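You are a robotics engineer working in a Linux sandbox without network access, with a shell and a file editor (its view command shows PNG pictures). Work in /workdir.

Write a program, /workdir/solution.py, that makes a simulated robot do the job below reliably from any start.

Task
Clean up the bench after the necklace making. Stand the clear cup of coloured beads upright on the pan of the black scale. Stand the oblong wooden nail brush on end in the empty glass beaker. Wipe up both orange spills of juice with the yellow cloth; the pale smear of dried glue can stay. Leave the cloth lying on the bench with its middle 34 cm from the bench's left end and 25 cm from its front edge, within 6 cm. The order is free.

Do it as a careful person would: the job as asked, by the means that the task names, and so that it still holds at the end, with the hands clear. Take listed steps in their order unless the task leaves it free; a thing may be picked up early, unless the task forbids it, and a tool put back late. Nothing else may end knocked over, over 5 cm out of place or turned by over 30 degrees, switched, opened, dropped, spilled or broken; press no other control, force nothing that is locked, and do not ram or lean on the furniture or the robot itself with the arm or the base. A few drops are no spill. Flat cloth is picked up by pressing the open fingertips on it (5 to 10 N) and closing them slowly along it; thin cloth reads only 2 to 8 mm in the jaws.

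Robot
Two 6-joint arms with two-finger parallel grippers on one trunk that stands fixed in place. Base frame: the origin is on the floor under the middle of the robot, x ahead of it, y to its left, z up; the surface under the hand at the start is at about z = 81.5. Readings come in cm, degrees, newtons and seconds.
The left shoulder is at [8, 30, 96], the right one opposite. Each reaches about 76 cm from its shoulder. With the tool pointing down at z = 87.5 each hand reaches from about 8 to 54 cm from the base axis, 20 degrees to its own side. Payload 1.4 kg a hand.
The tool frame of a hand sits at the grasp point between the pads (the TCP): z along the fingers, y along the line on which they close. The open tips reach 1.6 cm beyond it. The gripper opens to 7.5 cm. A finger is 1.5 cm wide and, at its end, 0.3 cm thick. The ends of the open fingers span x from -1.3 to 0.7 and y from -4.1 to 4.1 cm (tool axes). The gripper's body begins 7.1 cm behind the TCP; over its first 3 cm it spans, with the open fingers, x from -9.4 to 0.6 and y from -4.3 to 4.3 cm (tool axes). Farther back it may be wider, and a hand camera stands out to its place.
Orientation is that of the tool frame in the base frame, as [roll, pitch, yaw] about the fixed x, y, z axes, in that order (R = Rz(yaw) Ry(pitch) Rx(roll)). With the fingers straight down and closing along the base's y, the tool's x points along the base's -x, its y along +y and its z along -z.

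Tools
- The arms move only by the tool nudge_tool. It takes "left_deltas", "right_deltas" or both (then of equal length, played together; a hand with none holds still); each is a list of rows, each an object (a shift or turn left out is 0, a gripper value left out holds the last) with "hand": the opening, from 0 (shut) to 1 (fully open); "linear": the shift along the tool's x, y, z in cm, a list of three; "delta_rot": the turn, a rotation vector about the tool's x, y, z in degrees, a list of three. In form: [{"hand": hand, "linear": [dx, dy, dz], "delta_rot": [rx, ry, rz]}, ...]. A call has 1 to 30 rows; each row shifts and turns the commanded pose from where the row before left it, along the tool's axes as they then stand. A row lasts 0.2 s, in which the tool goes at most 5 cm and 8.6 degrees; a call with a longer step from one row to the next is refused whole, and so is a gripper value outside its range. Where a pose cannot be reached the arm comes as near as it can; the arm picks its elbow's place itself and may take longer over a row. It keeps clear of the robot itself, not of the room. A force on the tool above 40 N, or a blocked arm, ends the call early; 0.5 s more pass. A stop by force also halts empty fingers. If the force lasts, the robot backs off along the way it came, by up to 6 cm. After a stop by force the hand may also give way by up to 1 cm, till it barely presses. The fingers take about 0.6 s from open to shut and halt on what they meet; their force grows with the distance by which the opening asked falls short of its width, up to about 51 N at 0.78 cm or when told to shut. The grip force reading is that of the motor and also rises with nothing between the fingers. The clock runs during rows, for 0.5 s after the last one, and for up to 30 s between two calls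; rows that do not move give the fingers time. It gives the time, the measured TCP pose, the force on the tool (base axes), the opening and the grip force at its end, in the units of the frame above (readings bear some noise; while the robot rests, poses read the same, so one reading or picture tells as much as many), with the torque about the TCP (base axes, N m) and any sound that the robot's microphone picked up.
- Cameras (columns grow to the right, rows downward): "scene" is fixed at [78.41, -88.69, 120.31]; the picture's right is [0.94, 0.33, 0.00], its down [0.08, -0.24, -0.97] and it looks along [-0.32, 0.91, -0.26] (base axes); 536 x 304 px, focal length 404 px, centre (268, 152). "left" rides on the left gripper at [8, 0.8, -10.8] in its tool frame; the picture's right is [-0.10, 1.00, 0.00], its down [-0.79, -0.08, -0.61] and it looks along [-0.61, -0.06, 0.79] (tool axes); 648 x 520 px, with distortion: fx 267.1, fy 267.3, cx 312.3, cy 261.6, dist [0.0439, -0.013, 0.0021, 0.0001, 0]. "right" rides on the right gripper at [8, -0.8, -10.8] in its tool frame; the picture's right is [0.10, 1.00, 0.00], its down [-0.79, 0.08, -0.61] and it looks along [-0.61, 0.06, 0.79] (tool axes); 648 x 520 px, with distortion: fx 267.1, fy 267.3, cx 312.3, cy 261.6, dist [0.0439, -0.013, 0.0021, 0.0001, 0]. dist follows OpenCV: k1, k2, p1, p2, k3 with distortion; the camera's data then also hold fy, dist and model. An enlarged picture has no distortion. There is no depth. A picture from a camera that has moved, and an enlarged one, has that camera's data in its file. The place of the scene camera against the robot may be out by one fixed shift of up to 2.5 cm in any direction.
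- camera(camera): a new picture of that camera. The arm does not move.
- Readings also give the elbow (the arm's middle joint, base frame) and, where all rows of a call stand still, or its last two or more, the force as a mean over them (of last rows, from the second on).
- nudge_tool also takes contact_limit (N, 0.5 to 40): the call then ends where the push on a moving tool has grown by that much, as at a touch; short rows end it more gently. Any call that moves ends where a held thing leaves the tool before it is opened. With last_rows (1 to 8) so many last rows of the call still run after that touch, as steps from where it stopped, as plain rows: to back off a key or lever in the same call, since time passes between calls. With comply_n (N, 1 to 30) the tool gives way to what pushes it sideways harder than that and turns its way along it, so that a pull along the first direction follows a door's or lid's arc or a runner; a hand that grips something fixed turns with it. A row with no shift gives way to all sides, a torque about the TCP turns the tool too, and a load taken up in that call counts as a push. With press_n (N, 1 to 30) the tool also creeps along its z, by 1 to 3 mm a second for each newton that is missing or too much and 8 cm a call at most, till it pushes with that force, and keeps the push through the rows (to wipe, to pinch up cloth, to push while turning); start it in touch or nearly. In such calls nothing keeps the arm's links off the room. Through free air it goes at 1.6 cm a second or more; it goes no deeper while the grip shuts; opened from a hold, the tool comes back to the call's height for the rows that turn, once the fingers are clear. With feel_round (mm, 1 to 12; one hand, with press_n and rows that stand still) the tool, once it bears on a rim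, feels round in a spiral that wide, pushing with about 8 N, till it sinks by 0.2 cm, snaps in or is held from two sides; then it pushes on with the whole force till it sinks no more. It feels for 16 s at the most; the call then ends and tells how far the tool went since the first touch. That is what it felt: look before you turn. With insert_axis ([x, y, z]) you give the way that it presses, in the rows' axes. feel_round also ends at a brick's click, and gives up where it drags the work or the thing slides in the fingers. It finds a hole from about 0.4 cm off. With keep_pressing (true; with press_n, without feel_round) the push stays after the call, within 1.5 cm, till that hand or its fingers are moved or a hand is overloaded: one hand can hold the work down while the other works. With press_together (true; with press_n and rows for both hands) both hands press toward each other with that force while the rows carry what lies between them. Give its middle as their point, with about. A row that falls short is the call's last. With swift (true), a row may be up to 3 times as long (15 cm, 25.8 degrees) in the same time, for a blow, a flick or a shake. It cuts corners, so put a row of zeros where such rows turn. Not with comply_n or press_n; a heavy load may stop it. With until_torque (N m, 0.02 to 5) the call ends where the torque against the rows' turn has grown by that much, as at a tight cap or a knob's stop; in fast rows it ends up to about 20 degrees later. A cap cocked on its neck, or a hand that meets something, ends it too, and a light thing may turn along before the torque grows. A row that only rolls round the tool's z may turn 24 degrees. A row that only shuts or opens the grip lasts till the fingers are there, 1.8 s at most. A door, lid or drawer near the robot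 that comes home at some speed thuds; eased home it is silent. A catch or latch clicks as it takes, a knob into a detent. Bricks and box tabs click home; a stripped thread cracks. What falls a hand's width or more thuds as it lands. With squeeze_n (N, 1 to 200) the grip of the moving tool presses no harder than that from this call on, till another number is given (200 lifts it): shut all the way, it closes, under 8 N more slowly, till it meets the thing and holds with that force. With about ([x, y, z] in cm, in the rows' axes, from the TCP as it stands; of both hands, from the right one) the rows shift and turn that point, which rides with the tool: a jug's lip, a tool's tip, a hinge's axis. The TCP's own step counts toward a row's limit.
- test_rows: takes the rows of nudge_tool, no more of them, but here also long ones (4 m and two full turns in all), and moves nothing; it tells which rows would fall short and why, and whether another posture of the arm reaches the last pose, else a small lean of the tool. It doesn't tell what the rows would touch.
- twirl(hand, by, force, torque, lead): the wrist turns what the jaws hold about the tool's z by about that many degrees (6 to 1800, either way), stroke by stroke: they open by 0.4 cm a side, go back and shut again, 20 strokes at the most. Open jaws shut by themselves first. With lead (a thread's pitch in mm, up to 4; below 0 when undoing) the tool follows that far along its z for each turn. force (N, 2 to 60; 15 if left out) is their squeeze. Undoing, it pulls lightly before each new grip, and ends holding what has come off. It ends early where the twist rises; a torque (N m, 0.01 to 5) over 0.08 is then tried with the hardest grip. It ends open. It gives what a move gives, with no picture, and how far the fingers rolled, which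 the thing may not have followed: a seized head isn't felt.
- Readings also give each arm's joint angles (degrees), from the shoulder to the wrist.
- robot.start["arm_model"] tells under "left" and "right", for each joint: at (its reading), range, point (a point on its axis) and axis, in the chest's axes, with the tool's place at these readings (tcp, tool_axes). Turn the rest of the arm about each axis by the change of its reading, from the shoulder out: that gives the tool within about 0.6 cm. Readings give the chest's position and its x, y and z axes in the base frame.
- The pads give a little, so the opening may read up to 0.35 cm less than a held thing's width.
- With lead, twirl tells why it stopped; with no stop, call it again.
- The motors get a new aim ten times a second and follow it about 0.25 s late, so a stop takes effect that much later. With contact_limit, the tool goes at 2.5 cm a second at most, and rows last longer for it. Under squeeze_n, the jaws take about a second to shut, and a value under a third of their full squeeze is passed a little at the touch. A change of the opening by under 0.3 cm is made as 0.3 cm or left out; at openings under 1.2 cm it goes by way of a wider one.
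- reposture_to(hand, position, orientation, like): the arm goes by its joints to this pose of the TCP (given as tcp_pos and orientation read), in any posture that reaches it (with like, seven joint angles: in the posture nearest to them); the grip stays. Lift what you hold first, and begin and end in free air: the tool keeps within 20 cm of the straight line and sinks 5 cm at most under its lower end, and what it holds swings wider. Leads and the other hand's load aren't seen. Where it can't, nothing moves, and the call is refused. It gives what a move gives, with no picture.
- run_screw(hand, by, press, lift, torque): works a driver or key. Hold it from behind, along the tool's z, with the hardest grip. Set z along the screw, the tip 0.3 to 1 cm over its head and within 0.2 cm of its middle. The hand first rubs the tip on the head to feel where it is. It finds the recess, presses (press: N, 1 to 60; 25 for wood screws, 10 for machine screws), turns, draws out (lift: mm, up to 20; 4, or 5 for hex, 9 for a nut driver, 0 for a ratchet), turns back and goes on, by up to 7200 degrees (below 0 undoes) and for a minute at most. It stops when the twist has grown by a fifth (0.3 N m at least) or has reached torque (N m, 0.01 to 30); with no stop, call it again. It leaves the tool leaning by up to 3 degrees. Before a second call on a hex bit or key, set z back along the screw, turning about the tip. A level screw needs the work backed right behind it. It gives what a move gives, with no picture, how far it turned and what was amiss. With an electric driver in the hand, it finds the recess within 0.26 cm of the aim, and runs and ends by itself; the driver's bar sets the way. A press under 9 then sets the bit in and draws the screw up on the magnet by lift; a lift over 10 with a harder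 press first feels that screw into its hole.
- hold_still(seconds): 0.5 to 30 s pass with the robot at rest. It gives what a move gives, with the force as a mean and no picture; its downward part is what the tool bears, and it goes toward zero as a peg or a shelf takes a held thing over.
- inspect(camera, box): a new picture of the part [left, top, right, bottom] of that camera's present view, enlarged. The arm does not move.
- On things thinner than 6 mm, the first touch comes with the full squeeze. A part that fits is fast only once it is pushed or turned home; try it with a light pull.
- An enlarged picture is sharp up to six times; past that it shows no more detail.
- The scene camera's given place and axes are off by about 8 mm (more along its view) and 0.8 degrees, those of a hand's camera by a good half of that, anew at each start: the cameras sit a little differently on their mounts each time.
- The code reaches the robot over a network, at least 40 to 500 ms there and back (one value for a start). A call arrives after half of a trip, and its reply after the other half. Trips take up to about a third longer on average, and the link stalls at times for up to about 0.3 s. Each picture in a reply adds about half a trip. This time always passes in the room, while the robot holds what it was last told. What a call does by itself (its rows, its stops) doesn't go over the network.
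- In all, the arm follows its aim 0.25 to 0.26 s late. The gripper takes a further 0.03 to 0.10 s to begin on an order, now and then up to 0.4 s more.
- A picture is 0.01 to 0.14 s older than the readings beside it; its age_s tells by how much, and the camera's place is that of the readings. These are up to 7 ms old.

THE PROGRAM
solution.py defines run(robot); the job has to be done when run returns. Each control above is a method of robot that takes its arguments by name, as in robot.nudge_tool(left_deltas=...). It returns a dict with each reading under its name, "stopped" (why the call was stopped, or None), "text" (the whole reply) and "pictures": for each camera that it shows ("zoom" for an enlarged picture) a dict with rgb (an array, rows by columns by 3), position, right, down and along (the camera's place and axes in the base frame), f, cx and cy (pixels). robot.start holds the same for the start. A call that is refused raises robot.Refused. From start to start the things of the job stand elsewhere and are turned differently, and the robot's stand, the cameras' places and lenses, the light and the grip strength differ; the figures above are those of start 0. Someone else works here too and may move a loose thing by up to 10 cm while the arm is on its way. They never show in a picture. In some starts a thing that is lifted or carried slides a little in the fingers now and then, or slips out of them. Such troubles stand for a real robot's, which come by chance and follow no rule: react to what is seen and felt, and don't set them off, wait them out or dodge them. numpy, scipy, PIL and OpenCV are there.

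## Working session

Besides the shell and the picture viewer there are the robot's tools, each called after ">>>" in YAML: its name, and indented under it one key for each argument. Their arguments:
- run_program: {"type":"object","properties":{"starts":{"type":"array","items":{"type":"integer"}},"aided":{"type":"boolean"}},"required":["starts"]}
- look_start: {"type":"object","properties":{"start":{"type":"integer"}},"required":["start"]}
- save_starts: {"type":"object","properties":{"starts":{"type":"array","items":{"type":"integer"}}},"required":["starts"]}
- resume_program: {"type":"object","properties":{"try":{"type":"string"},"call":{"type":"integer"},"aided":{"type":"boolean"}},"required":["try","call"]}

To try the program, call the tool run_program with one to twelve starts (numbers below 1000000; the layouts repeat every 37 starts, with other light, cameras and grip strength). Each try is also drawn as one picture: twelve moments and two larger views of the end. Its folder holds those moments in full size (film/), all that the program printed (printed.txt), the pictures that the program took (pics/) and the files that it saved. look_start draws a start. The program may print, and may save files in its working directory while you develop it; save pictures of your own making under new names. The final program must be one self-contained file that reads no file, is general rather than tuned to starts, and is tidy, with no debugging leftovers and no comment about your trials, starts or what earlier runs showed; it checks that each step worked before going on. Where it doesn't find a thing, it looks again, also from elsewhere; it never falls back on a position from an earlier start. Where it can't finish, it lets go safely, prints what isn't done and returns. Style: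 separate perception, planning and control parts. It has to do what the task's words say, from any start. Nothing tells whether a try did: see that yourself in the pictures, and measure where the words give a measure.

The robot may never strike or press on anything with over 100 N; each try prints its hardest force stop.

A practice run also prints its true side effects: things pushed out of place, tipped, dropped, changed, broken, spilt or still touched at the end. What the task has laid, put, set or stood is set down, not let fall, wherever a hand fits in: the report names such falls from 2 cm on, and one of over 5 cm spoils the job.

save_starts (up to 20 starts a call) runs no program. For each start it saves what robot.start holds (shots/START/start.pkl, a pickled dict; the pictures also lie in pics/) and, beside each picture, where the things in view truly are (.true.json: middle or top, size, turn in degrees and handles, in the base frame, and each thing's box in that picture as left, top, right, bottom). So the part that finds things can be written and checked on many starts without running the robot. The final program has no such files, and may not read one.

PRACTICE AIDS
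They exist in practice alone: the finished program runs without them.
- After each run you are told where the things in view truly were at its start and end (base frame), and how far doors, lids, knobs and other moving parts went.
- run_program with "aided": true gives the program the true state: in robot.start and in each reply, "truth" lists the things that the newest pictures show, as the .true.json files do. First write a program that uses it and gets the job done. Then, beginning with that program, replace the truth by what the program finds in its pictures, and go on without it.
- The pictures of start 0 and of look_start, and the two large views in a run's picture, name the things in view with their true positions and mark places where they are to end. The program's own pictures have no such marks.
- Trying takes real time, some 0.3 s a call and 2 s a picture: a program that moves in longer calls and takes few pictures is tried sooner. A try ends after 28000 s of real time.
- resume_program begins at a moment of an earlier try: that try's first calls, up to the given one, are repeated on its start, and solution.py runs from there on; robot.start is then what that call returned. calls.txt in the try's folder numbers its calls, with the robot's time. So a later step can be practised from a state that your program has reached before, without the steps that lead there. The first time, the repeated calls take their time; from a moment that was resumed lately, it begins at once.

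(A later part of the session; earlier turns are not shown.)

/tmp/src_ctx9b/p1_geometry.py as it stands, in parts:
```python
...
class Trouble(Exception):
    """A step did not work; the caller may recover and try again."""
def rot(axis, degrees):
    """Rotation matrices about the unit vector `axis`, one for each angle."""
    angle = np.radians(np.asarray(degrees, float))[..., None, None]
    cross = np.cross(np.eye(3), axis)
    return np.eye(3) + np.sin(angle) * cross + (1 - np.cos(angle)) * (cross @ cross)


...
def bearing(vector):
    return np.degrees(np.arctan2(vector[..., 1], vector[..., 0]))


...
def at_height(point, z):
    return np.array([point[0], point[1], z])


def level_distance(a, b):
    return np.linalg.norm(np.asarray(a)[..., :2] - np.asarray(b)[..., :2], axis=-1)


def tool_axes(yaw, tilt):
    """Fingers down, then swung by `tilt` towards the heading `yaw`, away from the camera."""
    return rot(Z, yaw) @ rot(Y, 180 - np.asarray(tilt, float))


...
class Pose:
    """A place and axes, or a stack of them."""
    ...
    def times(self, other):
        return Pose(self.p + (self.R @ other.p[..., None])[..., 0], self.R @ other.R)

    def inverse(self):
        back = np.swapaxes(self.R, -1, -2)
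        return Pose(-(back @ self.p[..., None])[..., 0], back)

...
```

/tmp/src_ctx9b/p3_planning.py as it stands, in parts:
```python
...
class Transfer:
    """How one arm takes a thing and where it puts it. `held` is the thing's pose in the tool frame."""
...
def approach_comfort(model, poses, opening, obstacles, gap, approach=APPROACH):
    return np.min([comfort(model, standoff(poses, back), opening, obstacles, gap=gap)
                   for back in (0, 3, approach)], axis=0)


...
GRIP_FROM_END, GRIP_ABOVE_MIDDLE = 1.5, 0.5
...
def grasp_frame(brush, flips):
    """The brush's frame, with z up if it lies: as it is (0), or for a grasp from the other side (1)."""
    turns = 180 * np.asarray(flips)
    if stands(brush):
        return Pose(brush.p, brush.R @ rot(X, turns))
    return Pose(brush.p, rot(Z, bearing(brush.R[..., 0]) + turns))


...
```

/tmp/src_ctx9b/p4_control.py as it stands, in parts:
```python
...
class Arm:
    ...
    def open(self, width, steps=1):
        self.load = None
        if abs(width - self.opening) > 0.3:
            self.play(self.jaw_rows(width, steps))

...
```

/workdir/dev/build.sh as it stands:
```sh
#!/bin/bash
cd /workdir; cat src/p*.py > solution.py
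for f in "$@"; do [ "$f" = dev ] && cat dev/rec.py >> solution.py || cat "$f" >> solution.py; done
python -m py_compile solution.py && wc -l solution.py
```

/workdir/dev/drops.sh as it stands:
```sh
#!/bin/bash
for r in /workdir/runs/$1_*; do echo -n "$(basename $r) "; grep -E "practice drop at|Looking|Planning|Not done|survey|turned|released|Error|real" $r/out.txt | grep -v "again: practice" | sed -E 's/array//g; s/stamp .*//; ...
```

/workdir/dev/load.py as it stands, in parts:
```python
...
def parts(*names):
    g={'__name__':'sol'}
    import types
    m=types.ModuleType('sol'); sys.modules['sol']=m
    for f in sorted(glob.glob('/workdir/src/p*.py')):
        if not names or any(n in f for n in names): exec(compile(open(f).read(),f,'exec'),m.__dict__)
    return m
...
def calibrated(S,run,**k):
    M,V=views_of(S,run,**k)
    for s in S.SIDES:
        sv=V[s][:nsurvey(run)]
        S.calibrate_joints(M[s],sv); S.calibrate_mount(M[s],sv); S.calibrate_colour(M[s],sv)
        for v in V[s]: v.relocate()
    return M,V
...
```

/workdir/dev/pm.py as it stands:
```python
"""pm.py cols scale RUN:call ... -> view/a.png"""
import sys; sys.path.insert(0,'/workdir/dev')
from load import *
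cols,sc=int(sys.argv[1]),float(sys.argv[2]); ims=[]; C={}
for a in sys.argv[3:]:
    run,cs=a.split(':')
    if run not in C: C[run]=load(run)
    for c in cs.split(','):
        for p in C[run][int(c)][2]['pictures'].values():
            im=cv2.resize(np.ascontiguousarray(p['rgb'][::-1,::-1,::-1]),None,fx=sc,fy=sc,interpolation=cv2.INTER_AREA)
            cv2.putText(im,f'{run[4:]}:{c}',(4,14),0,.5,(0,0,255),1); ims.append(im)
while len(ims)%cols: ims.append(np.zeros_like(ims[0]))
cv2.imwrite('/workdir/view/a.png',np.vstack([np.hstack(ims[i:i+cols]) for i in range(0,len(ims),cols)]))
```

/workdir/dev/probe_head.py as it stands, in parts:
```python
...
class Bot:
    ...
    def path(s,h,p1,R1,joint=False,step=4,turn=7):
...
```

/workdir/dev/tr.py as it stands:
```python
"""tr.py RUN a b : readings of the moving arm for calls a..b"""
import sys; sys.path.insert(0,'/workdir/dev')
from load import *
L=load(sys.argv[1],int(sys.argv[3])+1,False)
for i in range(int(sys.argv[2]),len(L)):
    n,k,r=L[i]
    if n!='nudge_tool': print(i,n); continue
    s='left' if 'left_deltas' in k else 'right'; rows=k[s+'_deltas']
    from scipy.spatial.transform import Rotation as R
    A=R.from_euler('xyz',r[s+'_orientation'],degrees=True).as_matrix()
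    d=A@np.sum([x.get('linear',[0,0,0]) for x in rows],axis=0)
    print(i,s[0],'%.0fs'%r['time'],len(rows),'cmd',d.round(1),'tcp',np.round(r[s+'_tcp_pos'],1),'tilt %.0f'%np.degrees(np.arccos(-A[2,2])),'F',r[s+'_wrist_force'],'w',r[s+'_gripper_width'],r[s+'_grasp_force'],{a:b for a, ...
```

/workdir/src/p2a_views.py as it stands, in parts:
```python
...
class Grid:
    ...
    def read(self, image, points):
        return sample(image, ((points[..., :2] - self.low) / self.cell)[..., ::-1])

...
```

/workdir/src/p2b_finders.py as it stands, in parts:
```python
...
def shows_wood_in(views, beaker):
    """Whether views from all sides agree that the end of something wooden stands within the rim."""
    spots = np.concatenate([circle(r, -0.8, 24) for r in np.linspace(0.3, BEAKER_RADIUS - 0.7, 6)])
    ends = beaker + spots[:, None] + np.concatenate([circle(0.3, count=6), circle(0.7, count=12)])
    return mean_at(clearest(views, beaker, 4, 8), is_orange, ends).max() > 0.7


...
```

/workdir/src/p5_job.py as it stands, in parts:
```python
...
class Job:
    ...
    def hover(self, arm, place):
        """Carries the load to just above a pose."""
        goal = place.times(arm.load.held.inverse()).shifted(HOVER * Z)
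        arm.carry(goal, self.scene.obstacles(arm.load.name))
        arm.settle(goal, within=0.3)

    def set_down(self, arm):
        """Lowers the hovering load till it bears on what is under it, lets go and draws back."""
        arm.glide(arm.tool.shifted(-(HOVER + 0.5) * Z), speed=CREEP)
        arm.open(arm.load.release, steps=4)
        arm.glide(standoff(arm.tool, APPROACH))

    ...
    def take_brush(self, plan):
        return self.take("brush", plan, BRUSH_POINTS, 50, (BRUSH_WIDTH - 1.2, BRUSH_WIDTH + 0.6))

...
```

```bash
cd /workdir; cat > /tmp/d.py <<'E'
import sys,warnings,re,gc; sys.path.insert(0,'/workdir/dev'); warnings.simplefilter('ignore')
from load import *
from multiprocessing import Pool
def one(run):
    S=parts(); txt=open(f'/workdir/runs/{run}/out.txt').read(); out=[]; got=[]
    ma=S.mean_at
    def spy(*a): r=ma(*a); got.append(float(r.max())); return r
    S.mean_at=spy
    rel=[(int(m[1]),m.start()) for m in re.finditer(r'\[(\d+) \d+s\] released',txt)]
    ends=[(int(m[1]),m[2]=='True',m.start()) for m in re.finditer(r'\[(\d+) \d+s\] survey: in beaker (\w+)',txt)][-1:]
    M,V=calibrated(S,run,keep=lambda i,n:any(e-34<i<=e for e,*_ in ends) or any(i==c+1 for c,_ in rel))
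    bk=lambda pos:np.array(re.findall(r'\] beaker \[([^\]]*)\]',txt[:pos])[-1].split(),float)
    for c,pos in rel:
        vs=[v for s in V for v in V[s] if v.call==c+1]
        if vs: S.shows_wood_in(vs,bk(pos)); out.append(('close',run,round(got[-1],2)))
    for e,said,pos in ends:
        S.shows_wood_in([v for s in V for v in [v for v in V[s] if v.call<=e][-8:]],bk(pos)); out.append((str(said),run,round(got[-1],2)))
    return out
if __name__=='__main__':
    runs=sorted(os.path.basename(r) for r in glob.glob('/workdir/runs/*_start*') if int(os.path.basename(r)[:3])>=28 and os.path.exists(r+'/rec.pkl') and os.path.exists(r+'/out.txt'))
    with Pool(2,maxtasksperchild=3) as p: rows=[r for o in p.imap(one,runs) for r in o]
    for k in ('close','True','False'):
        r=sorted((x[2],x[1]) for x in rows if x[0]==k); print(k,len(r),r[:5],r[-2:])
E
time python3 /tmp/d.py
cat dev/t_nocloth.py; cat > dev/t_puddle.py <<'E'


_to_beaker = Job.brush_to_beaker
_laid = [0]
def _onto_puddle(self):
    """practice: first lay the brush on a puddle, then forget it and survey"""
    if _laid[0]:
        return _to_beaker(self)
    _laid[0] = 1
    scene = self.scene
    rng = np.random.default_rng(int(abs(scene.brush.p).sum() * 1000))
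    obstacles = scene.obstacles("brush")
    for _ in range(3000):
        model = self.models[rng.integers(2)]; end = rng.integers(2); tilt = rng.choice((0, 15, 30))
        grasp = Pose(GRIP_ABOVE_MIDDLE * Z, tool_axes(0, tilt))
        pick = grasp_frame(scene.brush, [end]).times(grasp)
        spot = Pose(at_height(scene.spills[rng.integers(len(scene.spills))], scene.brush.p[2])[None], rot(Z, [rng.uniform(0, 360)]))
        place = spot.times(grasp)
        if (approach_comfort(model, pick, 6.2, obstacles, 0.5)[0] > 0.3 and approach_comfort(model, place, 5.2, obstacles, 0.5)[0] > 0.3
                and level_distance(spot.p[0], scene.beaker) > 9.5):
            plan = Transfer(model.side, 6.2, pick[0], place[0], grasp.inverse(), 1.0)
            try: arm = self.take_brush(plan)
            except Trouble: _laid[0] = 0; raise
            self.hover(arm, spot[0]); self.set_down(arm); scene.brush = spot[0]
            print("practice drop at", spot.p[0], bearing(spot.R[0, :, 0]))
            raise Trouble("practice drop")
    print("practice drop at: none")
    return _to_beaker(self)
Job.brush_to_beaker = _onto_puddle
E
dev/build.sh dev/t_puddle.py dev
```

```text
close 49 [(0.95, '028_start2003'), (0.95, '028_start2011'), (0.95, '028_start2019'), (0.95, '028_start2024'), (0.95, '028_start2030')] [(0.95, '035_start93'), (0.95, '035_start97')]
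True 50 [(0.47, '035_start103'), (0.94, '034_start74'), (0.94, '035_start93'), (0.96, '030_start5124'), (0.96, '035_start81')] [(0.99, '035_start84'), (0.99, '035_start97')]
False 2 [(0.02, '029_start5124'), (0.15, '035_start20460')] [(0.02, '029_start5124'), (0.15, '035_start20460')]


_unf = Job.unfinished
Job.unfinished = lambda self: {k: v for k, v in _unf(self).items() if "cloth" not in k and "juice" not in k}
2202 solution.py
real	1m50.795s
user	3m18.620s
sys	0m10.039s
```

>>> run_program:
  starts: [74,77,81,84,89,97,100,106]

```text
start 74: the program ran to its end; ended at 412 s after 184 calls; force stops 0; side effects: none; picture: runs/036_start74/film.png
truly, at the start (base frame, cm): bead cup middle [40.4, -26.8, 85.8], turned -80.0 degrees; kitchen scale pan top [61.8, -23.0, 83.3], turned -90.0 degrees; nail brush middle [46.6, 30.0, 83.2], turned -78.0 degrees; lab beaker middle [27.5, -17.4, 86.2], turned -173.0 degrees; cleaning cloth middle [56.2, 5.8, 81.6], its own corners [[43.9, 18.4, 81.6], [43.5, -5.5, 81.7], [67.7, -6.2, 81.6], [68.1, 17.7, 81.6]], 100% lying open; long workbench top [56.0, -45.0, 81.5], turned -90.0 degrees; index card middle [32.0, 27.0, 81.6], turned -90.0 degrees; rubber stamp middle [53.0, 30.0, 85.4], turned -90.0 degrees; battery tester middle [57.0, -60.0, 82.9], turned -98.0 degrees; plywood offcut middle [52.0, -34.0, 81.8], turned -40.0 degrees; ink pad middle [70.0, 26.0, 82.3], turned -90.0 degrees; left spring contact middle [61.1, -43.2, 84.1], slid to -0.0 (shut 0.0, open 0.4); battery tray middle [56.0, -74.0, 82.4], turned -90.0 degrees; kitchen scale tare button middle [51.4, -28.5, 83.4], slid to -0.0 (shut 0.0, open 0.2); rechargeable battery middle [56.0, -78.2, 82.6], turned 0.0 degrees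; battery charger middle [66.0, -45.0, 82.9], turned -90.0 degrees
truly, at the end (base frame, cm): bead cup middle [60.9, -23.6, 87.6], turned -115.0 degrees; kitchen scale pan top [61.8, -23.0, 83.3], turned -90.0 degrees; nail brush middle [26.8, -17.2, 86.6], turned 107.0 degrees; lab beaker middle [27.5, -17.4, 86.2], turned -173.0 degrees; cleaning cloth middle [45.6, 5.5, 82.4], its own corners [[41.7, 1.9, 81.6], [45.3, 5.6, 82.3], [53.0, 0.1, 81.6], [37.3, 13.4, 81.6]], 29% lying open; index card middle [32.0, 27.0, 81.6], turned -90.0 degrees; plywood offcut middle [52.0, -34.0, 81.8], turned -40.0 degrees; battery tester middle [57.0, -60.0, 82.9], turned -98.0 degrees; rubber stamp middle [53.0, 30.0, 85.4], turned -90.0 degrees; kitchen scale tare button middle [51.4, -28.5, 83.4], slid to -0.0 (shut 0.0, open 0.2); test key middle [59.2, -60.3, 84.4], slid to -0.0 (shut 0.0, open 0.2); rechargeable battery middle [56.0, -70.2, 82.6], turned 0.0 degrees; left spring contact middle [61.1, -43.2, 84.1], slid to -0.0 (shut 0.0, open 0.4)
truly, parts that move: left spring contact slides from 0 (shut) to 4 (open) mm: -0 at the start, -0 to -0 on the way, -0 at the end; kitchen scale tare button slides from 0 (shut) to 2 (open) mm: -0 at the start, -0 to -0 on the way, -0 at the end; test key slides from 0 (shut) to 2 (open) mm: -0 at the start, -0 to -0 on the way, -0 at the end; right spring contact slides from 0 (shut) to 4 (open) mm: -0 at the start, -0 to -0 on the way, -0 at the end; charger switch turns from -12 (shut) to 12 (open) degrees: -12 at the start, -12 to -12 on the way, -12 at the end; tester spring contact slides from 0 (shut) to 4 (open) mm: -0 at the start, -0 to -0 on the way, -0 at the end

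start 77: the program ran to its end; ended at 596 s after 279 calls; force stops 0; side effects: none; picture: runs/036_start77/film.png
truly, at the start (base frame, cm): bead cup middle [42.7, -33.3, 85.8], turned 67.0 degrees; kitchen scale pan top [61.8, -33.0, 83.3], turned -90.0 degrees; nail brush middle [42.8, 16.0, 83.2], turned -56.0 degrees; lab beaker middle [28.6, -25.8, 86.2], turned 59.0 degrees; cleaning cloth middle [56.2, -4.2, 81.6], its own corners [[43.9, 8.4, 81.6], [43.5, -15.5, 81.7], [67.7, -16.2, 81.6], [68.1, 7.7, 81.6]], 100% lying open; long workbench top [56.0, -55.0, 81.5], turned -90.0 degrees; kitchen scale tare button middle [51.4, -38.5, 83.4], slid to -0.0 (shut 0.0, open 0.2); kitchen scale middle [60.0, -33.0, 82.4], turned -90.0 degrees; plywood offcut middle [52.0, -44.0, 81.8], turned -40.0 degrees; index card middle [32.0, 17.0, 81.6], turned -90.0 degrees; rubber stamp middle [53.0, 20.0, 85.4], turned -90.0 degrees; plywood offcut middle [73.0, -22.0, 81.8], turned -110.0 degrees; left spring contact middle [61.1, -53.2, 84.1], slid to -0.0 (shut 0.0, open 0.4); right spring contact middle [61.1, -56.8, 84.1], slid to -0.0 (shut 0.0, open 0.4); battery charger middle [66.0, -55.0, 82.9], turned -90.0 degrees; ink pad middle [70.0, 16.0, 82.3], turned -90.0 degrees
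truly, at the end (base frame, cm): bead cup middle [61.0, -32.9, 87.6], turned 49.0 degrees; kitchen scale pan top [61.8, -33.0, 83.3], turned -90.0 degrees; nail brush middle [29.3, -25.7, 86.6], turned -136.0 degrees; lab beaker middle [28.7, -25.8, 86.2], turned 59.0 degrees; cleaning cloth middle [46.4, -0.9, 82.7], its own corners [[50.8, -3.3, 84.2], [51.3, -2.8, 84.3], [47.6, 7.3, 81.6], [38.8, -6.4, 81.6]], 25% lying open; long workbench top [56.0, -55.0, 81.5], turned -90.0 degrees; plywood offcut middle [52.0, -44.0, 81.8], turned -40.0 degrees; kitchen scale tare button middle [51.4, -38.5, 83.4], slid to -0.0 (shut 0.0, open 0.2); index card middle [32.0, 17.0, 81.6], turned -90.0 degrees; battery tester middle [57.0, -70.0, 82.9], turned -98.0 degrees
truly, parts that move: kitchen scale tare button slides from 0 (shut) to 2 (open) mm: -0 at the start, -0 to -0 on the way, -0 at the end; left spring contact slides from 0 (shut) to 4 (open) mm: -0 at the start, -0 to -0 on the way, -0 at the end; right spring contact slides from 0 (shut) to 4 (open) mm: -0 at the start, -0 to -0 on the way, -0 at the end; charger switch turns from -12 (shut) to 12 (open) degrees: -12 at the start, -12 to -12 on the way, -12 at the end; tester spring contact slides from 0 (shut) to 4 (open) mm: -0 at the start, -0 to -0 on the way, -0 at the end; test key slides from 0 (shut) to 2 (open) mm: -0 at the start, -0 to -0 on the way, -0 at the end; tools drawer slides from 0 (shut) to 350 (open) mm: 0 at the start, 0 to 0 on the way, 0 at the end

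start 81: the program ran to its end; ended at 472 s after 221 calls; force stops 0; side effects: none; picture: runs/036_start81/film.png
truly, at the start (base frame, cm): bead cup middle [39.7, -18.0, 85.8], turned 95.0 degrees; kitchen scale pan top [61.8, -23.0, 83.3], turned -90.0 degrees; nail brush middle [42.3, 32.7, 83.2], turned -151.0 degrees; lab beaker middle [27.6, -19.2, 86.2], turned -173.0 degrees; cleaning cloth middle [56.2, 5.8, 81.6], its own corners [[43.9, 18.4, 81.6], [43.5, -5.5, 81.7], [67.7, -6.2, 81.6], [68.1, 17.7, 81.6]], 100% lying open; long workbench top [56.0, -45.0, 81.5], turned -90.0 degrees; index card middle [32.0, 27.0, 81.6], turned -90.0 degrees; kitchen scale tare button middle [51.4, -28.5, 83.4], slid to -0.0 (shut 0.0, open 0.2); rubber stamp middle [53.0, 30.0, 85.4], turned -90.0 degrees; plywood offcut middle [52.0, -34.0, 81.8], turned -40.0 degrees; kitchen scale middle [60.0, -23.0, 82.4], turned -90.0 degrees; ink pad middle [70.0, 26.0, 82.3], turned -90.0 degrees; battery charger middle [66.0, -45.0, 82.9], turned -90.0 degrees; charger switch middle [69.5, -47.7, 84.6], turned to -12.0 degrees (shut -12.0, open 12.0); battery tester middle [57.0, -60.0, 82.9], turned -98.0 degrees; test key middle [59.2, -60.3, 84.4], slid to -0.0 (shut 0.0, open 0.2)
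truly, at the end (base frame, cm): bead cup middle [60.8, -22.6, 87.6], turned 53.0 degrees; kitchen scale pan top [61.8, -23.0, 83.3], turned -90.0 degrees; nail brush middle [27.4, -19.0, 86.6], turned 111.0 degrees; lab beaker middle [27.5, -19.2, 86.2], turned -173.0 degrees; cleaning cloth middle [43.9, 7.1, 82.3], its own corners [[40.5, 3.0, 81.6], [47.3, 0.4, 83.2], [51.4, 9.6, 81.6], [34.6, 12.4, 81.6]], 26% lying open; long workbench top [56.0, -45.0, 81.5], turned -90.0 degrees; index card middle [32.0, 27.0, 81.6], turned -90.0 degrees; tester spring contact middle [52.1, -59.3, 84.1], slid to -0.0 (shut 0.0, open 0.4); plywood offcut middle [52.0, -34.0, 81.8], turned -40.0 degrees; battery tester middle [57.0, -60.0, 82.9], turned -98.0 degrees; kitchen scale tare button middle [51.4, -28.5, 83.4], slid to -0.0 (shut 0.0, open 0.2); test key middle [59.2, -60.3, 84.4], slid to -0.0 (shut 0.0, open 0.2); rechargeable battery middle [56.0, -70.2, 82.6], turned 0.0 degrees
truly, parts that move: kitchen scale tare button slides from 0 (shut) to 2 (open) mm: -0 at the start, -0 to -0 on the way, -0 at the end; charger switch turns from -12 (shut) to 12 (open) degrees: -12 at the start, -12 to -12 on the way, -12 at the end; test key slides from 0 (shut) to 2 (open) mm: -0 at the start, -0 to -0 on the way, -0 at the end; left spring contact slides from 0 (shut) to 4 (open) mm: -0 at the start, -0 to -0 on the way, -0 at the end; right spring contact slides from 0 (shut) to 4 (open) mm: -0 at the start, -0 to -0 on the way, -0 at the end; tester spring contact slides from 0 (shut) to 4 (open) mm: -0 at the start, -0 to -0 on the way, -0 at the end; tools drawer slides from 0 (shut) to 350 (open) mm: 0 at the start, 0 to 0 on the way, 0 at the end

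start 84: the program ran to its end; ended at 514 s after 269 calls; force stops 0; side effects: none; picture: runs/036_start84/film.png
truly, at the start (base frame, cm): bead cup middle [36.0, -39.2, 85.8], turned -159.0 degrees; kitchen scale pan top [61.8, -38.0, 83.3], turned -90.0 degrees; nail brush middle [43.7, 8.1, 83.2], turned -40.0 degrees; lab beaker middle [23.6, -21.3, 86.2], turned -75.0 degrees; cleaning cloth middle [56.2, -9.2, 81.6], its own corners [[43.9, 3.4, 81.6], [43.5, -20.5, 81.7], [67.7, -21.2, 81.6], [68.1, 2.7, 81.6]], 100% lying open; long workbench top [56.0, -60.0, 81.5], turned -90.0 degrees; rubber stamp middle [53.0, 15.0, 85.4], turned -90.0 degrees; index card middle [32.0, 12.0, 81.6], turned -90.0 degrees; kitchen scale middle [60.0, -38.0, 82.4], turned -90.0 degrees; plywood offcut middle [52.0, -49.0, 81.8], turned -40.0 degrees; plywood offcut middle [73.0, -27.0, 81.8], turned -110.0 degrees; ink pad middle [70.0, 11.0, 82.3], turned -90.0 degrees; left spring contact middle [61.1, -58.2, 84.1], slid to -0.0 (shut 0.0, open 0.4); right spring contact middle [61.1, -61.8, 84.1], slid to -0.0 (shut 0.0, open 0.4); battery charger middle [66.0, -60.0, 82.9], turned -90.0 degrees; charger switch middle [69.5, -62.7, 84.6], turned to -12.0 degrees (shut -12.0, open 12.0)
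truly, at the end (base frame, cm): bead cup middle [60.8, -37.8, 87.6], turned 178.0 degrees; kitchen scale pan top [61.8, -38.0, 83.3], turned -90.0 degrees; nail brush middle [23.6, -21.8, 86.6], turned -89.0 degrees; lab beaker middle [23.5, -21.2, 86.2], turned -76.0 degrees; cleaning cloth middle [43.3, -8.0, 82.6], its own corners [[37.2, -9.0, 83.7], [38.3, -9.3, 82.5], [46.2, -17.3, 81.6], [41.1, 1.4, 81.6]], 30% lying open; long workbench top [56.0, -60.0, 81.5], turned -90.0 degrees; plywood offcut middle [52.0, -49.0, 81.8], turned -40.0 degrees; index card middle [32.0, 12.0, 81.6], turned -90.0 degrees
truly, parts that move: left spring contact slides from 0 (shut) to 4 (open) mm: -0 at the start, -0 to -0 on the way, -0 at the end; right spring contact slides from 0 (shut) to 4 (open) mm: -0 at the start, -0 to -0 on the way, -0 at the end; charger switch turns from -12 (shut) to 12 (open) degrees: -12 at the start, -12 to -12 on the way, -12 at the end; kitchen scale tare button slides from 0 (shut) to 2 (open) mm: -0 at the start, -0 to -0 on the way, -0 at the end; tester spring contact slides from 0 (shut) to 4 (open) mm: -0 at the start, -0 to -0 on the way, -0 at the end; test key slides from 0 (shut) to 2 (open) mm: -0 at the start, -0 to -0 on the way, -0 at the end

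start 89: the program ran to its end; ended at 434 s after 224 calls; force stops 0; side effects: none; picture: runs/036_start89/film.png
truly, at the start (base frame, cm): bead cup middle [42.8, -35.1, 85.8], turned -179.0 degrees; kitchen scale pan top [61.8, -33.0, 83.3], turned -90.0 degrees; nail brush middle [43.1, 23.2, 83.2], turned 144.0 degrees; lab beaker middle [23.6, -18.3, 86.2], turned 64.0 degrees; cleaning cloth middle [56.2, -4.2, 81.6], its own corners [[43.9, 8.4, 81.6], [43.5, -15.5, 81.7], [67.7, -16.2, 81.6], [68.1, 7.7, 81.6]], 100% lying open; index card middle [32.0, 17.0, 81.6], turned -90.0 degrees; rubber stamp middle [53.0, 20.0, 85.4], turned -90.0 degrees; plywood offcut middle [52.0, -44.0, 81.8], turned -40.0 degrees; kitchen scale tare button middle [51.4, -38.5, 83.4], slid to -0.0 (shut 0.0, open 0.2); ink pad middle [70.0, 16.0, 82.3], turned -90.0 degrees; battery tray middle [56.0, -84.0, 82.4], turned -90.0 degrees; rechargeable battery middle [56.0, -84.2, 82.6], turned 0.0 degrees; kitchen scale middle [60.0, -33.0, 82.4], turned -90.0 degrees; rechargeable battery middle [56.0, -88.2, 82.6], turned 0.0 degrees
truly, at the end (base frame, cm): bead cup middle [60.6, -32.7, 87.6], turned 179.0 degrees; kitchen scale pan top [61.8, -33.0, 83.3], turned -90.0 degrees; nail brush middle [23.7, -18.0, 86.6], turned -85.0 degrees; lab beaker middle [23.6, -18.3, 86.2], turned 64.0 degrees; cleaning cloth middle [44.7, -3.5, 82.5], its own corners [[41.2, -2.0, 82.3], [38.5, -3.2, 82.8], [44.9, -11.8, 81.6], [43.0, 5.0, 81.6]], 27% lying open; long workbench top [56.0, -55.0, 81.5], turned -90.0 degrees; plywood offcut middle [52.0, -44.0, 81.8], turned -40.0 degrees; kitchen scale tare button middle [51.4, -38.5, 83.4], slid to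 -0.0 (shut 0.0, open 0.2); index card middle [29.4, 19.2, 81.6], turned -106.0 degrees
truly, parts that move: kitchen scale tare button slides from 0 (shut) to 2 (open) mm: -0 at the start, -0 to -0 on the way, -0 at the end; left spring contact slides from 0 (shut) to 4 (open) mm: -0 at the start, -0 to -0 on the way, -0 at the end; right spring contact slides from 0 (shut) to 4 (open) mm: -0 at the start, -0 to -0 on the way, -0 at the end; charger switch turns from -12 (shut) to 12 (open) degrees: -12 at the start, -12 to -12 on the way, -12 at the end; tester spring contact slides from 0 (shut) to 4 (open) mm: -0 at the start, -0 to -0 on the way, -0 at the end; test key slides from 0 (shut) to 2 (open) mm: -0 at the start, -0 to -0 on the way, -0 at the end

start 97: the program ran to its end; ended at 844 s after 437 calls; force stops 0; side effects: none; picture: runs/036_start97/film.png
truly, at the start (base frame, cm): bead cup middle [41.1, 1.8, 85.8], turned -106.0 degrees; kitchen scale pan top [66.8, 2.0, 83.3], turned -90.0 degrees; nail brush middle [45.2, 51.7, 83.2], turned 53.0 degrees; lab beaker middle [30.7, 15.0, 86.2], turned 98.0 degrees; cleaning cloth middle [61.2, 30.8, 81.6], its own corners [[48.9, 43.4, 81.6], [48.5, 19.5, 81.7], [72.7, 18.8, 81.6], [73.1, 42.7, 81.6]], 100% lying open; long workbench top [61.0, -20.0, 81.5], turned -90.0 degrees; tester spring contact middle [57.1, -34.3, 84.1], slid to -0.0 (shut 0.0, open 0.4); index card middle [37.0, 52.0, 81.6], turned -90.0 degrees; battery tester middle [62.0, -35.0, 82.9], turned -98.0 degrees; right spring contact middle [66.1, -21.8, 84.1], slid to -0.0 (shut 0.0, open 0.4); plywood offcut middle [57.0, -9.0, 81.8], turned -40.0 degrees; rechargeable battery middle [61.0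, -49.2, 82.6], turned 0.0 degrees; battery tray middle [61.0, -49.0, 82.4], turned -90.0 degrees; rubber stamp middle [58.0, 55.0, 85.4], turned -90.0 degrees; kitchen scale tare button middle [56.4, -3.5, 83.4], slid to -0.0 (shut 0.0, open 0.2); rechargeable battery middle [61.0, -53.2, 82.6], turned 0.0 degrees
truly, at the end (base frame, cm): bead cup middle [65.3, 1.6, 87.6], turned -125.0 degrees; kitchen scale pan top [66.8, 2.0, 83.3], turned -90.0 degrees; lab beaker middle [30.8, 15.1, 86.2], turned 97.0 degrees; cleaning cloth middle [50.2, 33.7, 82.4], its own corners [[44.5, 34.5, 81.9], [45.0, 29.4, 82.2], [53.6, 24.2, 81.6], [48.2, 45.5, 81.6]], 31% lying open; long workbench top [61.0, -20.0, 81.5], turned -90.0 degrees; index card middle [37.0, 52.0, 81.6], turned -90.0 degrees; rubber stamp middle [58.0, 55.0, 85.4], turned -90.0 degrees; cross screwdriver middle [55.0, -68.0, 83.0], turned -84.0 degrees; rechargeable battery middle [61.0, -49.2, 82.6], turned 0.0 degrees; rechargeable battery middle [61.0, -53.2, 82.6], turned 0.0 degrees; battery tray middle [61.0, -49.0, 82.4], turned -90.0 degrees
truly, parts that move: tester spring contact slides from 0 (shut) to 4 (open) mm: -0 at the start, -0 to -0 on the way, -0 at the end; right spring contact slides from 0 (shut) to 4 (open) mm: -0 at the start, -0 to -0 on the way, -0 at the end; kitchen scale tare button slides from 0 (shut) to 2 (open) mm: -0 at the start, -0 to -0 on the way, -0 at the end; test key slides from 0 (shut) to 2 (open) mm: -0 at the start, -0 to -0 on the way, -0 at the end; left spring contact slides from 0 (shut) to 4 (open) mm: -0 at the start, -0 to -0 on the way, -0 at the end; charger switch turns from -12 (shut) to 12 (open) degrees: -12 at the start, -12 to -12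 on the way, -12 at the end; tools drawer slides from 0 (shut) to 350 (open) mm: 0 at the start, 0 to 0 on the way, 0 at the end

start 100: the program ran to its end; ended at 552 s after 269 calls; force stops 0; side effects: none; picture: runs/036_start100/film.png
truly, at the start (base frame, cm): bead cup middle [39.6, -20.1, 85.8], turned -83.0 degrees; kitchen scale pan top [61.8, -23.0, 83.3], turned -90.0 degrees; nail brush middle [45.6, 29.9, 83.2], turned 96.0 degrees; lab beaker middle [29.6, -21.8, 86.2], turned 164.0 degrees; cleaning cloth middle [56.2, 5.8, 81.6], its own corners [[43.9, 18.4, 81.6], [43.5, -5.5, 81.7], [67.7, -6.2, 81.6], [68.1, 17.7, 81.6]], 100% lying open; long workbench top [56.0, -45.0, 81.5], turned -90.0 degrees; index card middle [32.0, 27.0, 81.6], turned -90.0 degrees; kitchen scale tare button middle [51.4, -28.5, 83.4], slid to -0.0 (shut 0.0, open 0.2); plywood offcut middle [52.0, -34.0, 81.8], turned -40.0 degrees; rubber stamp middle [53.0, 30.0, 85.4], turned -90.0 degrees; kitchen scale middle [60.0, -23.0, 82.4], turned -90.0 degrees; ink pad middle [70.0, 26.0, 82.3], turned -90.0 degrees; battery charger middle [66.0, -45.0, 82.9], turned -90.0 degrees; charger switch middle [69.5, -47.7, 84.6], turned to -12.0 degrees (shut -12.0, open 12.0); battery tester middle [57.0, -60.0, 82.9], turned -98.0 degrees; test key middle [59.2, -60.3, 84.4], slid to -0.0 (shut 0.0, open 0.2)
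truly, at the end (base frame, cm): bead cup middle [60.7, -22.5, 87.6], turned -108.0 degrees; kitchen scale pan top [61.8, -23.0, 83.3], turned -90.0 degrees; nail brush middle [29.6, -21.0, 86.6], turned 120.0 degrees; lab beaker middle [29.8, -21.7, 86.2], turned 166.0 degrees; cleaning cloth middle [45.3, 4.0, 82.4], its own corners [[40.3, 3.0, 81.6], [42.5, -0.3, 83.0], [50.7, -3.6, 81.6], [41.5, 15.3, 81.6]], 30% lying open; long workbench top [56.0, -45.0, 81.5], turned -90.0 degrees; plywood offcut middle [52.0, -34.0, 81.8], turned -40.0 degrees; battery tester middle [57.0, -60.0, 82.9], turned -98.0 degrees; rubber stamp middle [53.0, 30.0, 85.4], turned -90.0 degrees; test key middle [59.2, -60.3, 84.4], slid to -0.0 (shut 0.0, open 0.2); kitchen scale tare button middle [51.4, -28.5, 83.4], slid to -0.0 (shut 0.0, open 0.2); rechargeable battery middle [56.0, -70.2, 82.6], turned 0.0 degrees
truly, parts that move: kitchen scale tare button slides from 0 (shut) to 2 (open) mm: -0 at the start, -0 to -0 on the way, -0 at the end; charger switch turns from -12 (shut) to 12 (open) degrees: -12 at the start, -12 to -12 on the way, -12 at the end; test key slides from 0 (shut) to 2 (open) mm: -0 at the start, -0 to -0 on the way, -0 at the end; left spring contact slides from 0 (shut) to 4 (open) mm: -0 at the start, -0 to -0 on the way, -0 at the end; right spring contact slides from 0 (shut) to 4 (open) mm: -0 at the start, -0 to -0 on the way, -0 at the end; tester spring contact slides from 0 (shut) to 4 (open) mm: -0 at the start, -0 to -0 on the way, -0 at the end

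start 106: the program ran to its end; ended at 502 s after 237 calls; force stops 1, the hardest at 41 N; side effects: job card was pushed out of place; picture: runs/036_start106/film.png
truly, at the start (base frame, cm): bead cup middle [39.1, -23.3, 85.8], turned 86.0 degrees; kitchen scale pan top [61.8, -38.0, 83.3], turned -90.0 degrees; nail brush middle [42.4, 11.8, 83.2], turned -37.0 degrees; lab beaker middle [31.6, -21.2, 86.2], turned -48.0 degrees; cleaning cloth middle [56.2, -9.2, 81.6], its own corners [[43.9, 3.4, 81.6], [43.5, -20.5, 81.7], [67.7, -21.2, 81.6], [68.1, 2.7, 81.6]], 100% lying open; long workbench top [56.0, -60.0, 81.5], turned -90.0 degrees; kitchen scale middle [60.0, -38.0, 82.4], turned -90.0 degrees; kitchen scale tare button middle [51.4, -43.5, 83.4], slid to -0.0 (shut 0.0, open 0.2); plywood offcut middle [52.0, -49.0, 81.8], turned -40.0 degrees; rubber stamp middle [53.0, 15.0, 85.4], turned -90.0 degrees; index card middle [32.0, 12.0, 81.6], turned -90.0 degrees; plywood offcut middle [73.0, -27.0, 81.8], turned -110.0 degrees; battery charger middle [66.0, -60.0, 82.9], turned -90.0 degrees; ink pad middle [70.0, 11.0, 82.3], turned -90.0 degrees; charger switch middle [69.5, -62.7, 84.6], turned to -12.0 degrees (shut -12.0, open 12.0)
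truly, at the end (base frame, cm): bead cup middle [60.8, -37.6, 87.6], turned 53.0 degrees; kitchen scale pan top [61.8, -38.0, 83.3], turned -90.0 degrees; nail brush middle [32.0, -21.4, 86.6], turned 116.0 degrees; lab beaker middle [31.5, -21.3, 86.2], turned -49.0 degrees; cleaning cloth middle [45.8, -9.3, 82.5], its own corners [[43.5, -10.6, 84.6], [40.5, -12.6, 82.1], [47.6, -17.7, 81.6], [42.1, 0.9, 81.6]], 26% lying open; long workbench top [56.0, -60.0, 81.5], turned -90.0 degrees; plywood offcut middle [52.0, -49.0, 81.8], turned -40.0 degrees; index card middle [33.9, 13.7, 81.6], turned -42.0 degrees
truly, parts that move: kitchen scale tare button slides from 0 (shut) to 2 (open) mm: -0 at the start, -0 to -0 on the way, -0 at the end; charger switch turns from -12 (shut) to 12 (open) degrees: -12 at the start, -12 to -12 on the way, -12 at the end; left spring contact slides from 0 (shut) to 4 (open) mm: -0 at the start, -0 to -0 on the way, -0 at the end; right spring contact slides from 0 (shut) to 4 (open) mm: -0 at the start, -0 to -0 on the way, -0 at the end; tester spring contact slides from 0 (shut) to 4 (open) mm: -0 at the start, -0 to -0 on the way, -0 at the end; test key slides from 0 (shut) to 2 (open) mm: -0 at the start, -0 to -0 on the way, -0 at the end
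```

```bash
cd /workdir; dev/drops.sh 036; cut -c1-200 runs/036_start106/out.txt | tail -32; grep -E "juice|drag|pinched" runs/036_start89/out.txt | cut -c1-200
```

```text
036_start100 71 practice drop at 34.3 0.4 83.2 -103.65778856538601|110 S None |110 Looking again: no brush found.|144 S 33.91, 0.89, 83.2 , 0.21, 0.98, 0. , 0., 0., 1. |167 released 30.66 -21.06 92.2 |269 S True brush None |269 real 1898 cpu 54|
036_start106 63 Looking again: something holds the left hand back.|71 Looking again: the left arm stopped: stopped in row 1 left hand: the force on the tool passe|110 S 44.03, 11.48, 83.2 , -0.77, 0.64, 0. , 0., 0., 1. |124 turned 45.86 9.65 83.2 |148 released 31.94 -20.51 92.88|237 S True brush None |237 real 1692 cpu 54|
036_start74 52 practice drop at: none|77 released 27.41 -16.94 92.25|184 S True brush None |184 real 1710 cpu 48|
036_start77 66 practice drop at 34.5 -7.1 83.2 -24.2799032752579|105 S 35.25, -7.64, 83.2 , -0.91, 0.41, 0. , 0., 0., 1. |111 Planning anew: the brush has moved.|137 released 28.83 -26.29 91.43|279 S True brush None |279 real 2590 cpu 55|
036_start81 71 practice drop at 33.1 4. 83.2 51.13781671396193|110 S 32.7 , 4.38, 83.2 , 0.64, 0.77, 0. , 0., 0., 1. |134 released 27.9 -18.92 91.96|221 S True brush None |221 real 1613 cpu 45|
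036_start84 70 practice drop at 32.8 -13.1 83.2 -7.785118921395671|109 S 32.28, -12.98, 83.2 , -0.99, 0.13, 0. , 0., 0., 1. |123 turned 30.06 -13.92 83.2 |129 Planning anew: the brush has moved.|153 released 24.47 -21.33 92.52|269 S True brush None |269 real 1835 cpu 55|
036_start89 67 practice drop at 36.4 -8.3 83.2 -125.89772916073227|106 S 36.35, -8.37, 83.2 , 0.58, 0.82, 0. , 0., 0., 1. |132 released 23.57 -18.19 92.08|224 S True brush None |224 real 1775 cpu 45|
036_start97 71 practice drop at 39.1 40.6 83.2 72.70227919937354|108 S 38.41, 41.52, 83.2 , 0.65, 0.76, 0. , 0., 0., 1. |111 Looking again: the brush is out of sight.|148 S 38.44, 41.77, 83.2 , 0.68, 0.73, 0. , 0., 0., 1. |153 Looking again: the brush is out of sight.|188 S 38.45, 41.63, 83.2 , 0.68, 0.74, 0. , 0., 0., 1. |192 Looking again: the brush is out of sight.|229 S 38.45, 41.51, 83.2 , 0.66, 0.75, 0. , 0., 0., 1. |233 Looking again: the brush is out of sight.|270 S 38.44, 41.75, 83.2 , 0.68, 0.73, 0. , 0., 0., 1. |274 Looking again: the brush is out of sight.|309 S 38.2 , 41.04, 83.2 , 0.6, 0.8, 0. , 0., 0., 1. |313 Looking again: the brush is out of sight.|350 S 39.26, 40.08, 83.2 , 0.46, 0.89, 0. , 0., 0., 1. |371 released 30.72 15.45 91.27|437 S True brush None |437 real 1756 cpu 142|
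[110 210s] beaker [ 31.58 -21.02  90.68] 16
[110 210s] survey: in beaker False brush (array([44.03, 11.48, 83.2 ]), array([-0.77,  0.64,  0.  ]), array([0., 0., 1.])) stamp [53.  15.3 81.5] card [32.16 12.3  81.5 ]
[114 227s] brush [44.24 11.06 83.2 ] 1
[116 231s] brush [44.21 11.07 83.2 ] 1
[118 237s] brush grip 3.51 51.8
[124 253s] brush [45.86  9.65 83.2 ] 1
[124 253s] turned [45.86  9.65 83.2 ]
[127 264s] brush [45.82  9.71 83.2 ] 1
[131 272s] brush [45.96  9.76 83.2 ] 1
[134 279s] brush grip 3.51 52.4
[136 281s] held brush 3.51 (array([2.84, 0.13, 1.62]), array([ 0.37, -4.92, -0.12]))
[139 290s] held brush 3.51 (array([2.88, 0.17, 1.71]), array([-0.12,  3.63, -1.19]))
[139 290s] beaker [ 32.2  -20.66  92.47] 1
[142 295s] held brush 3.51 (array([2.88, 0.11, 1.79]), array([-0.15,  1.28, -0.71]))
[142 295s] rim share 1.0 True
[148 309s] released [ 31.94 -20.51  92.88]
[154 323s] cloth [55.9  -8.64 81.5 ] 2
[154 323s] juice 48.62 [33.61 -5.3  81.5 ] cloth area 561
[154 323s] drag right [(array([47., -7., 83.]), 0, 10), (array([27., -7., 84.]), 0, 0), (array([48., -9., 84.]), 0, 10)]
[167 351s] pinched 0.25 [46.5  -7.61 84.12]
[181 394s] cloth [44.27 -6.21 81.5 ] 2
[181 394s] juice 0.36 [33.76 -8.9  81.5 ] cloth area 164
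[181 394s] drag right [(array([43., -6., 83.]), 0, 5), (array([28., -7., 84.]), 0, 0), (array([45., -9., 84.]), 0, 10)]
[192 417s] pinched 0.43 [43.36 -6.56 84.35]
[202 448s] cloth [45.31 -8.69 81.5 ] 2
[202 448s] juice 0.0  cloth area 142
[237 501s] scale [ 59.23 -38.19  81.5 ] 16
[237 501s] cup [ 61.04 -37.66  83.3 ] 16
[237 501s] cloth [45.44 -8.97 81.5 ] 16
[237 501s] beaker [ 31.34 -20.92  90.89] 16
[237 501s] survey: in beaker True brush None stamp [53.2 15.2 81.5] card [32.16 12.3  81.5 ]
[237 501s] real 1692 cpu 54
[138 236s] juice 53.66 [33.82 -3.33 81.5 ] cloth area 566
[138 236s] drag right [(array([47., -3., 83.]), 0, 10), (array([28., -3., 84.]), 0, 0), (array([48., -4., 84.]), 0, 15)]
[151 273s] pinched 0.2 [46.18 -3.67 83.71]
[164 317s] juice 4.25 [32.17 -0.26 81.5 ] cloth area 186
[164 317s] drag left [(array([43.,  3., 83.]), 0, 5), (array([35.,  6., 84.]), 0, 0), (array([46., -4., 84.]), 0, 20)]
[174 343s] pinched 0.24 [43.2   2.81 83.81]
[187 387s] juice 0.02 [29.1  -4.95 81.5 ] cloth area 145
```

```bash
cd /workdir; cut -c1-220 runs/036_start106/out.txt | sed -n 12,26p; python3 dev/tr.py 036_start106 55 74 | cut -c1-200; python3 dev/pm.py 3 0.7 036_start106:$(grep camera runs/036_start106/calls.txt | awk '$1>55 && $1<90 {print $1}' | head -6 | paste -sd,)
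```

```text
[52 101s] cup [ 61.66 -37.81  83.3 ] 1
[56 110s] brush [42.54 12.13 83.2 ] 1
[58 115s] brush [42.56 12.09 83.2 ] 1
[60 122s] brush grip 3.51 52.0
[63 131s] Looking again: something holds the left hand back.
[71 149s] Looking again: the left arm stopped: stopped in row 1 (left hand): the force on the tool passed its limit at 41 N (the readings are from after the stop); the commanded pose is now the measured one.
[110 210s] scale [ 59.27 -38.07  81.5 ] 16
[110 210s] cup [ 59.98 -36.87  83.3 ] 16
[110 210s] cloth [55.9  -9.09 81.5 ] 16
[110 210s] beaker [ 31.58 -21.02  90.68] 16
[110 210s] survey: in beaker False brush (array([44.03, 11.48, 83.2 ]), array([-0.77,  0.64,  0.  ]), array([0., 0., 1.])) stamp [53.  15.3 81.5] card [32.16 12.3  81.5 ]
[114 227s] brush [44.24 11.06 83.2 ] 1
[116 231s] brush [44.21 11.07 83.2 ] 1
[118 237s] brush grip 3.51 51.8
[124 253s] brush [45.86  9.65 83.2 ] 1
55 l 110s 16 cmd [ -2.8 -46.2  -3.1] tcp [38.6 14.2 91.7] tilt 30 F [2.2, -0.2, 1.0] w 6.2 0.1  
56 camera
57 l 115s 7 cmd [ 2.1 -1.5 -4.1] tcp [40.5 12.7 87.8] tilt 30 F [0.3, 1.1, -0.2] w 6.2 0.1  
58 camera
59 l 120s 7 cmd [ 1.9 -1.3 -4.2] tcp [42.4 11.6 83.6] tilt 29 F [-2.6, 1.5, 0.8] w 6.2 0.1  
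60 l 122s 3 cmd [0. 0. 0.] tcp [42.4 11.5 83.5] tilt 29 F [-0.5, 1.3, 0.3] w 3.51 52.0 {'squeeze_n': 50} 
61 l 128s 28 cmd [-12.7  -4.3   1.3] tcp [34.4 -0.  86.6] tilt 30 F [0.5, 0.6, 6.1] w 3.4 51.8  
62 l 130s 4 cmd [-0.7  0.4 -1.6] tcp [34.5 -0.3 86.6] tilt 30 F [1.6, 0.3, 12.3] w 3.4 51.3  
63 l 131s 4 cmd [-0.8  0.7 -1.5] tcp [34.4 -0.3 86.5] tilt 31 F [-1.0, 2.9, 16.8] w 3.4 51.3  
64 l 138s 27 cmd [ 0.7 13.5 -1.5] tcp [43.4 10.5 86.3] tilt 33 F [-3.2, 0.1, 16.2] w 3.4 51.6  
65 l 139s 4 cmd [-0.9  0.9 -1.1] tcp [43.4 10.6 86.2] tilt 33 F [-2.8, -0.9, 18.9] w 3.4 51.6  
66 l 141s 4 cmd [-0.9  0.9 -1.1] tcp [43.3 10.7 86.1] tilt 33 F [-4.0, -1.2, 20.1] w 3.4 50.9  
67 l 142s 4 cmd [-0.9  0.7 -0.9] tcp [43.2 10.9 86. ] tilt 33 F [-2.9, -2.7, 21.4] w 3.4 51.1  
68 l 144s 4 cmd [-0.8  0.5 -0.8] tcp [43.1 10.9 85.8] tilt 32 F [-2.7, -1.4, 22.0] w 3.4 51.4  
69 l 145s 3 cmd [-0.   0.  -0.4] tcp [43.  11.  85.6] tilt 32 F [-1.3, -2.4, 23.4] w 3.4 51.3  
70 l 148s 8 cmd [ 0. -0. -2.] tcp [43.1 11.  85.2] tilt 33 F [-6.1, 0.9, 35.3] w 3.4 51.0  
71 l 149s 6 cmd [0. 0. 0.] tcp [42.5 11.9 83.3] tilt 31 F [1.2, -0.9, 2.4] w 4.31 0.5  stopped in row 1 (left hand): the force on the tool passed i
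72 l 151s 8 cmd [ 0.4 -0.4  9. ] tcp [41.9 12.2 90.4] tilt 27 F [0.9, 0.0, -2.6] w 4.33 0.1  
73 l 156s 17 cmd [-39.2  26.6  16.3] tcp [ 21.   51.2 102.5] tilt 2 F [-0.1, 0.3, -2.3] w 4.33 0.0  
74 l 157s 3 cmd [0. 0. 0.] tcp [ 21.   51.2 102.7] tilt 2 F [0.2, -0.8, -1.1] w 7.5 0.0  
```

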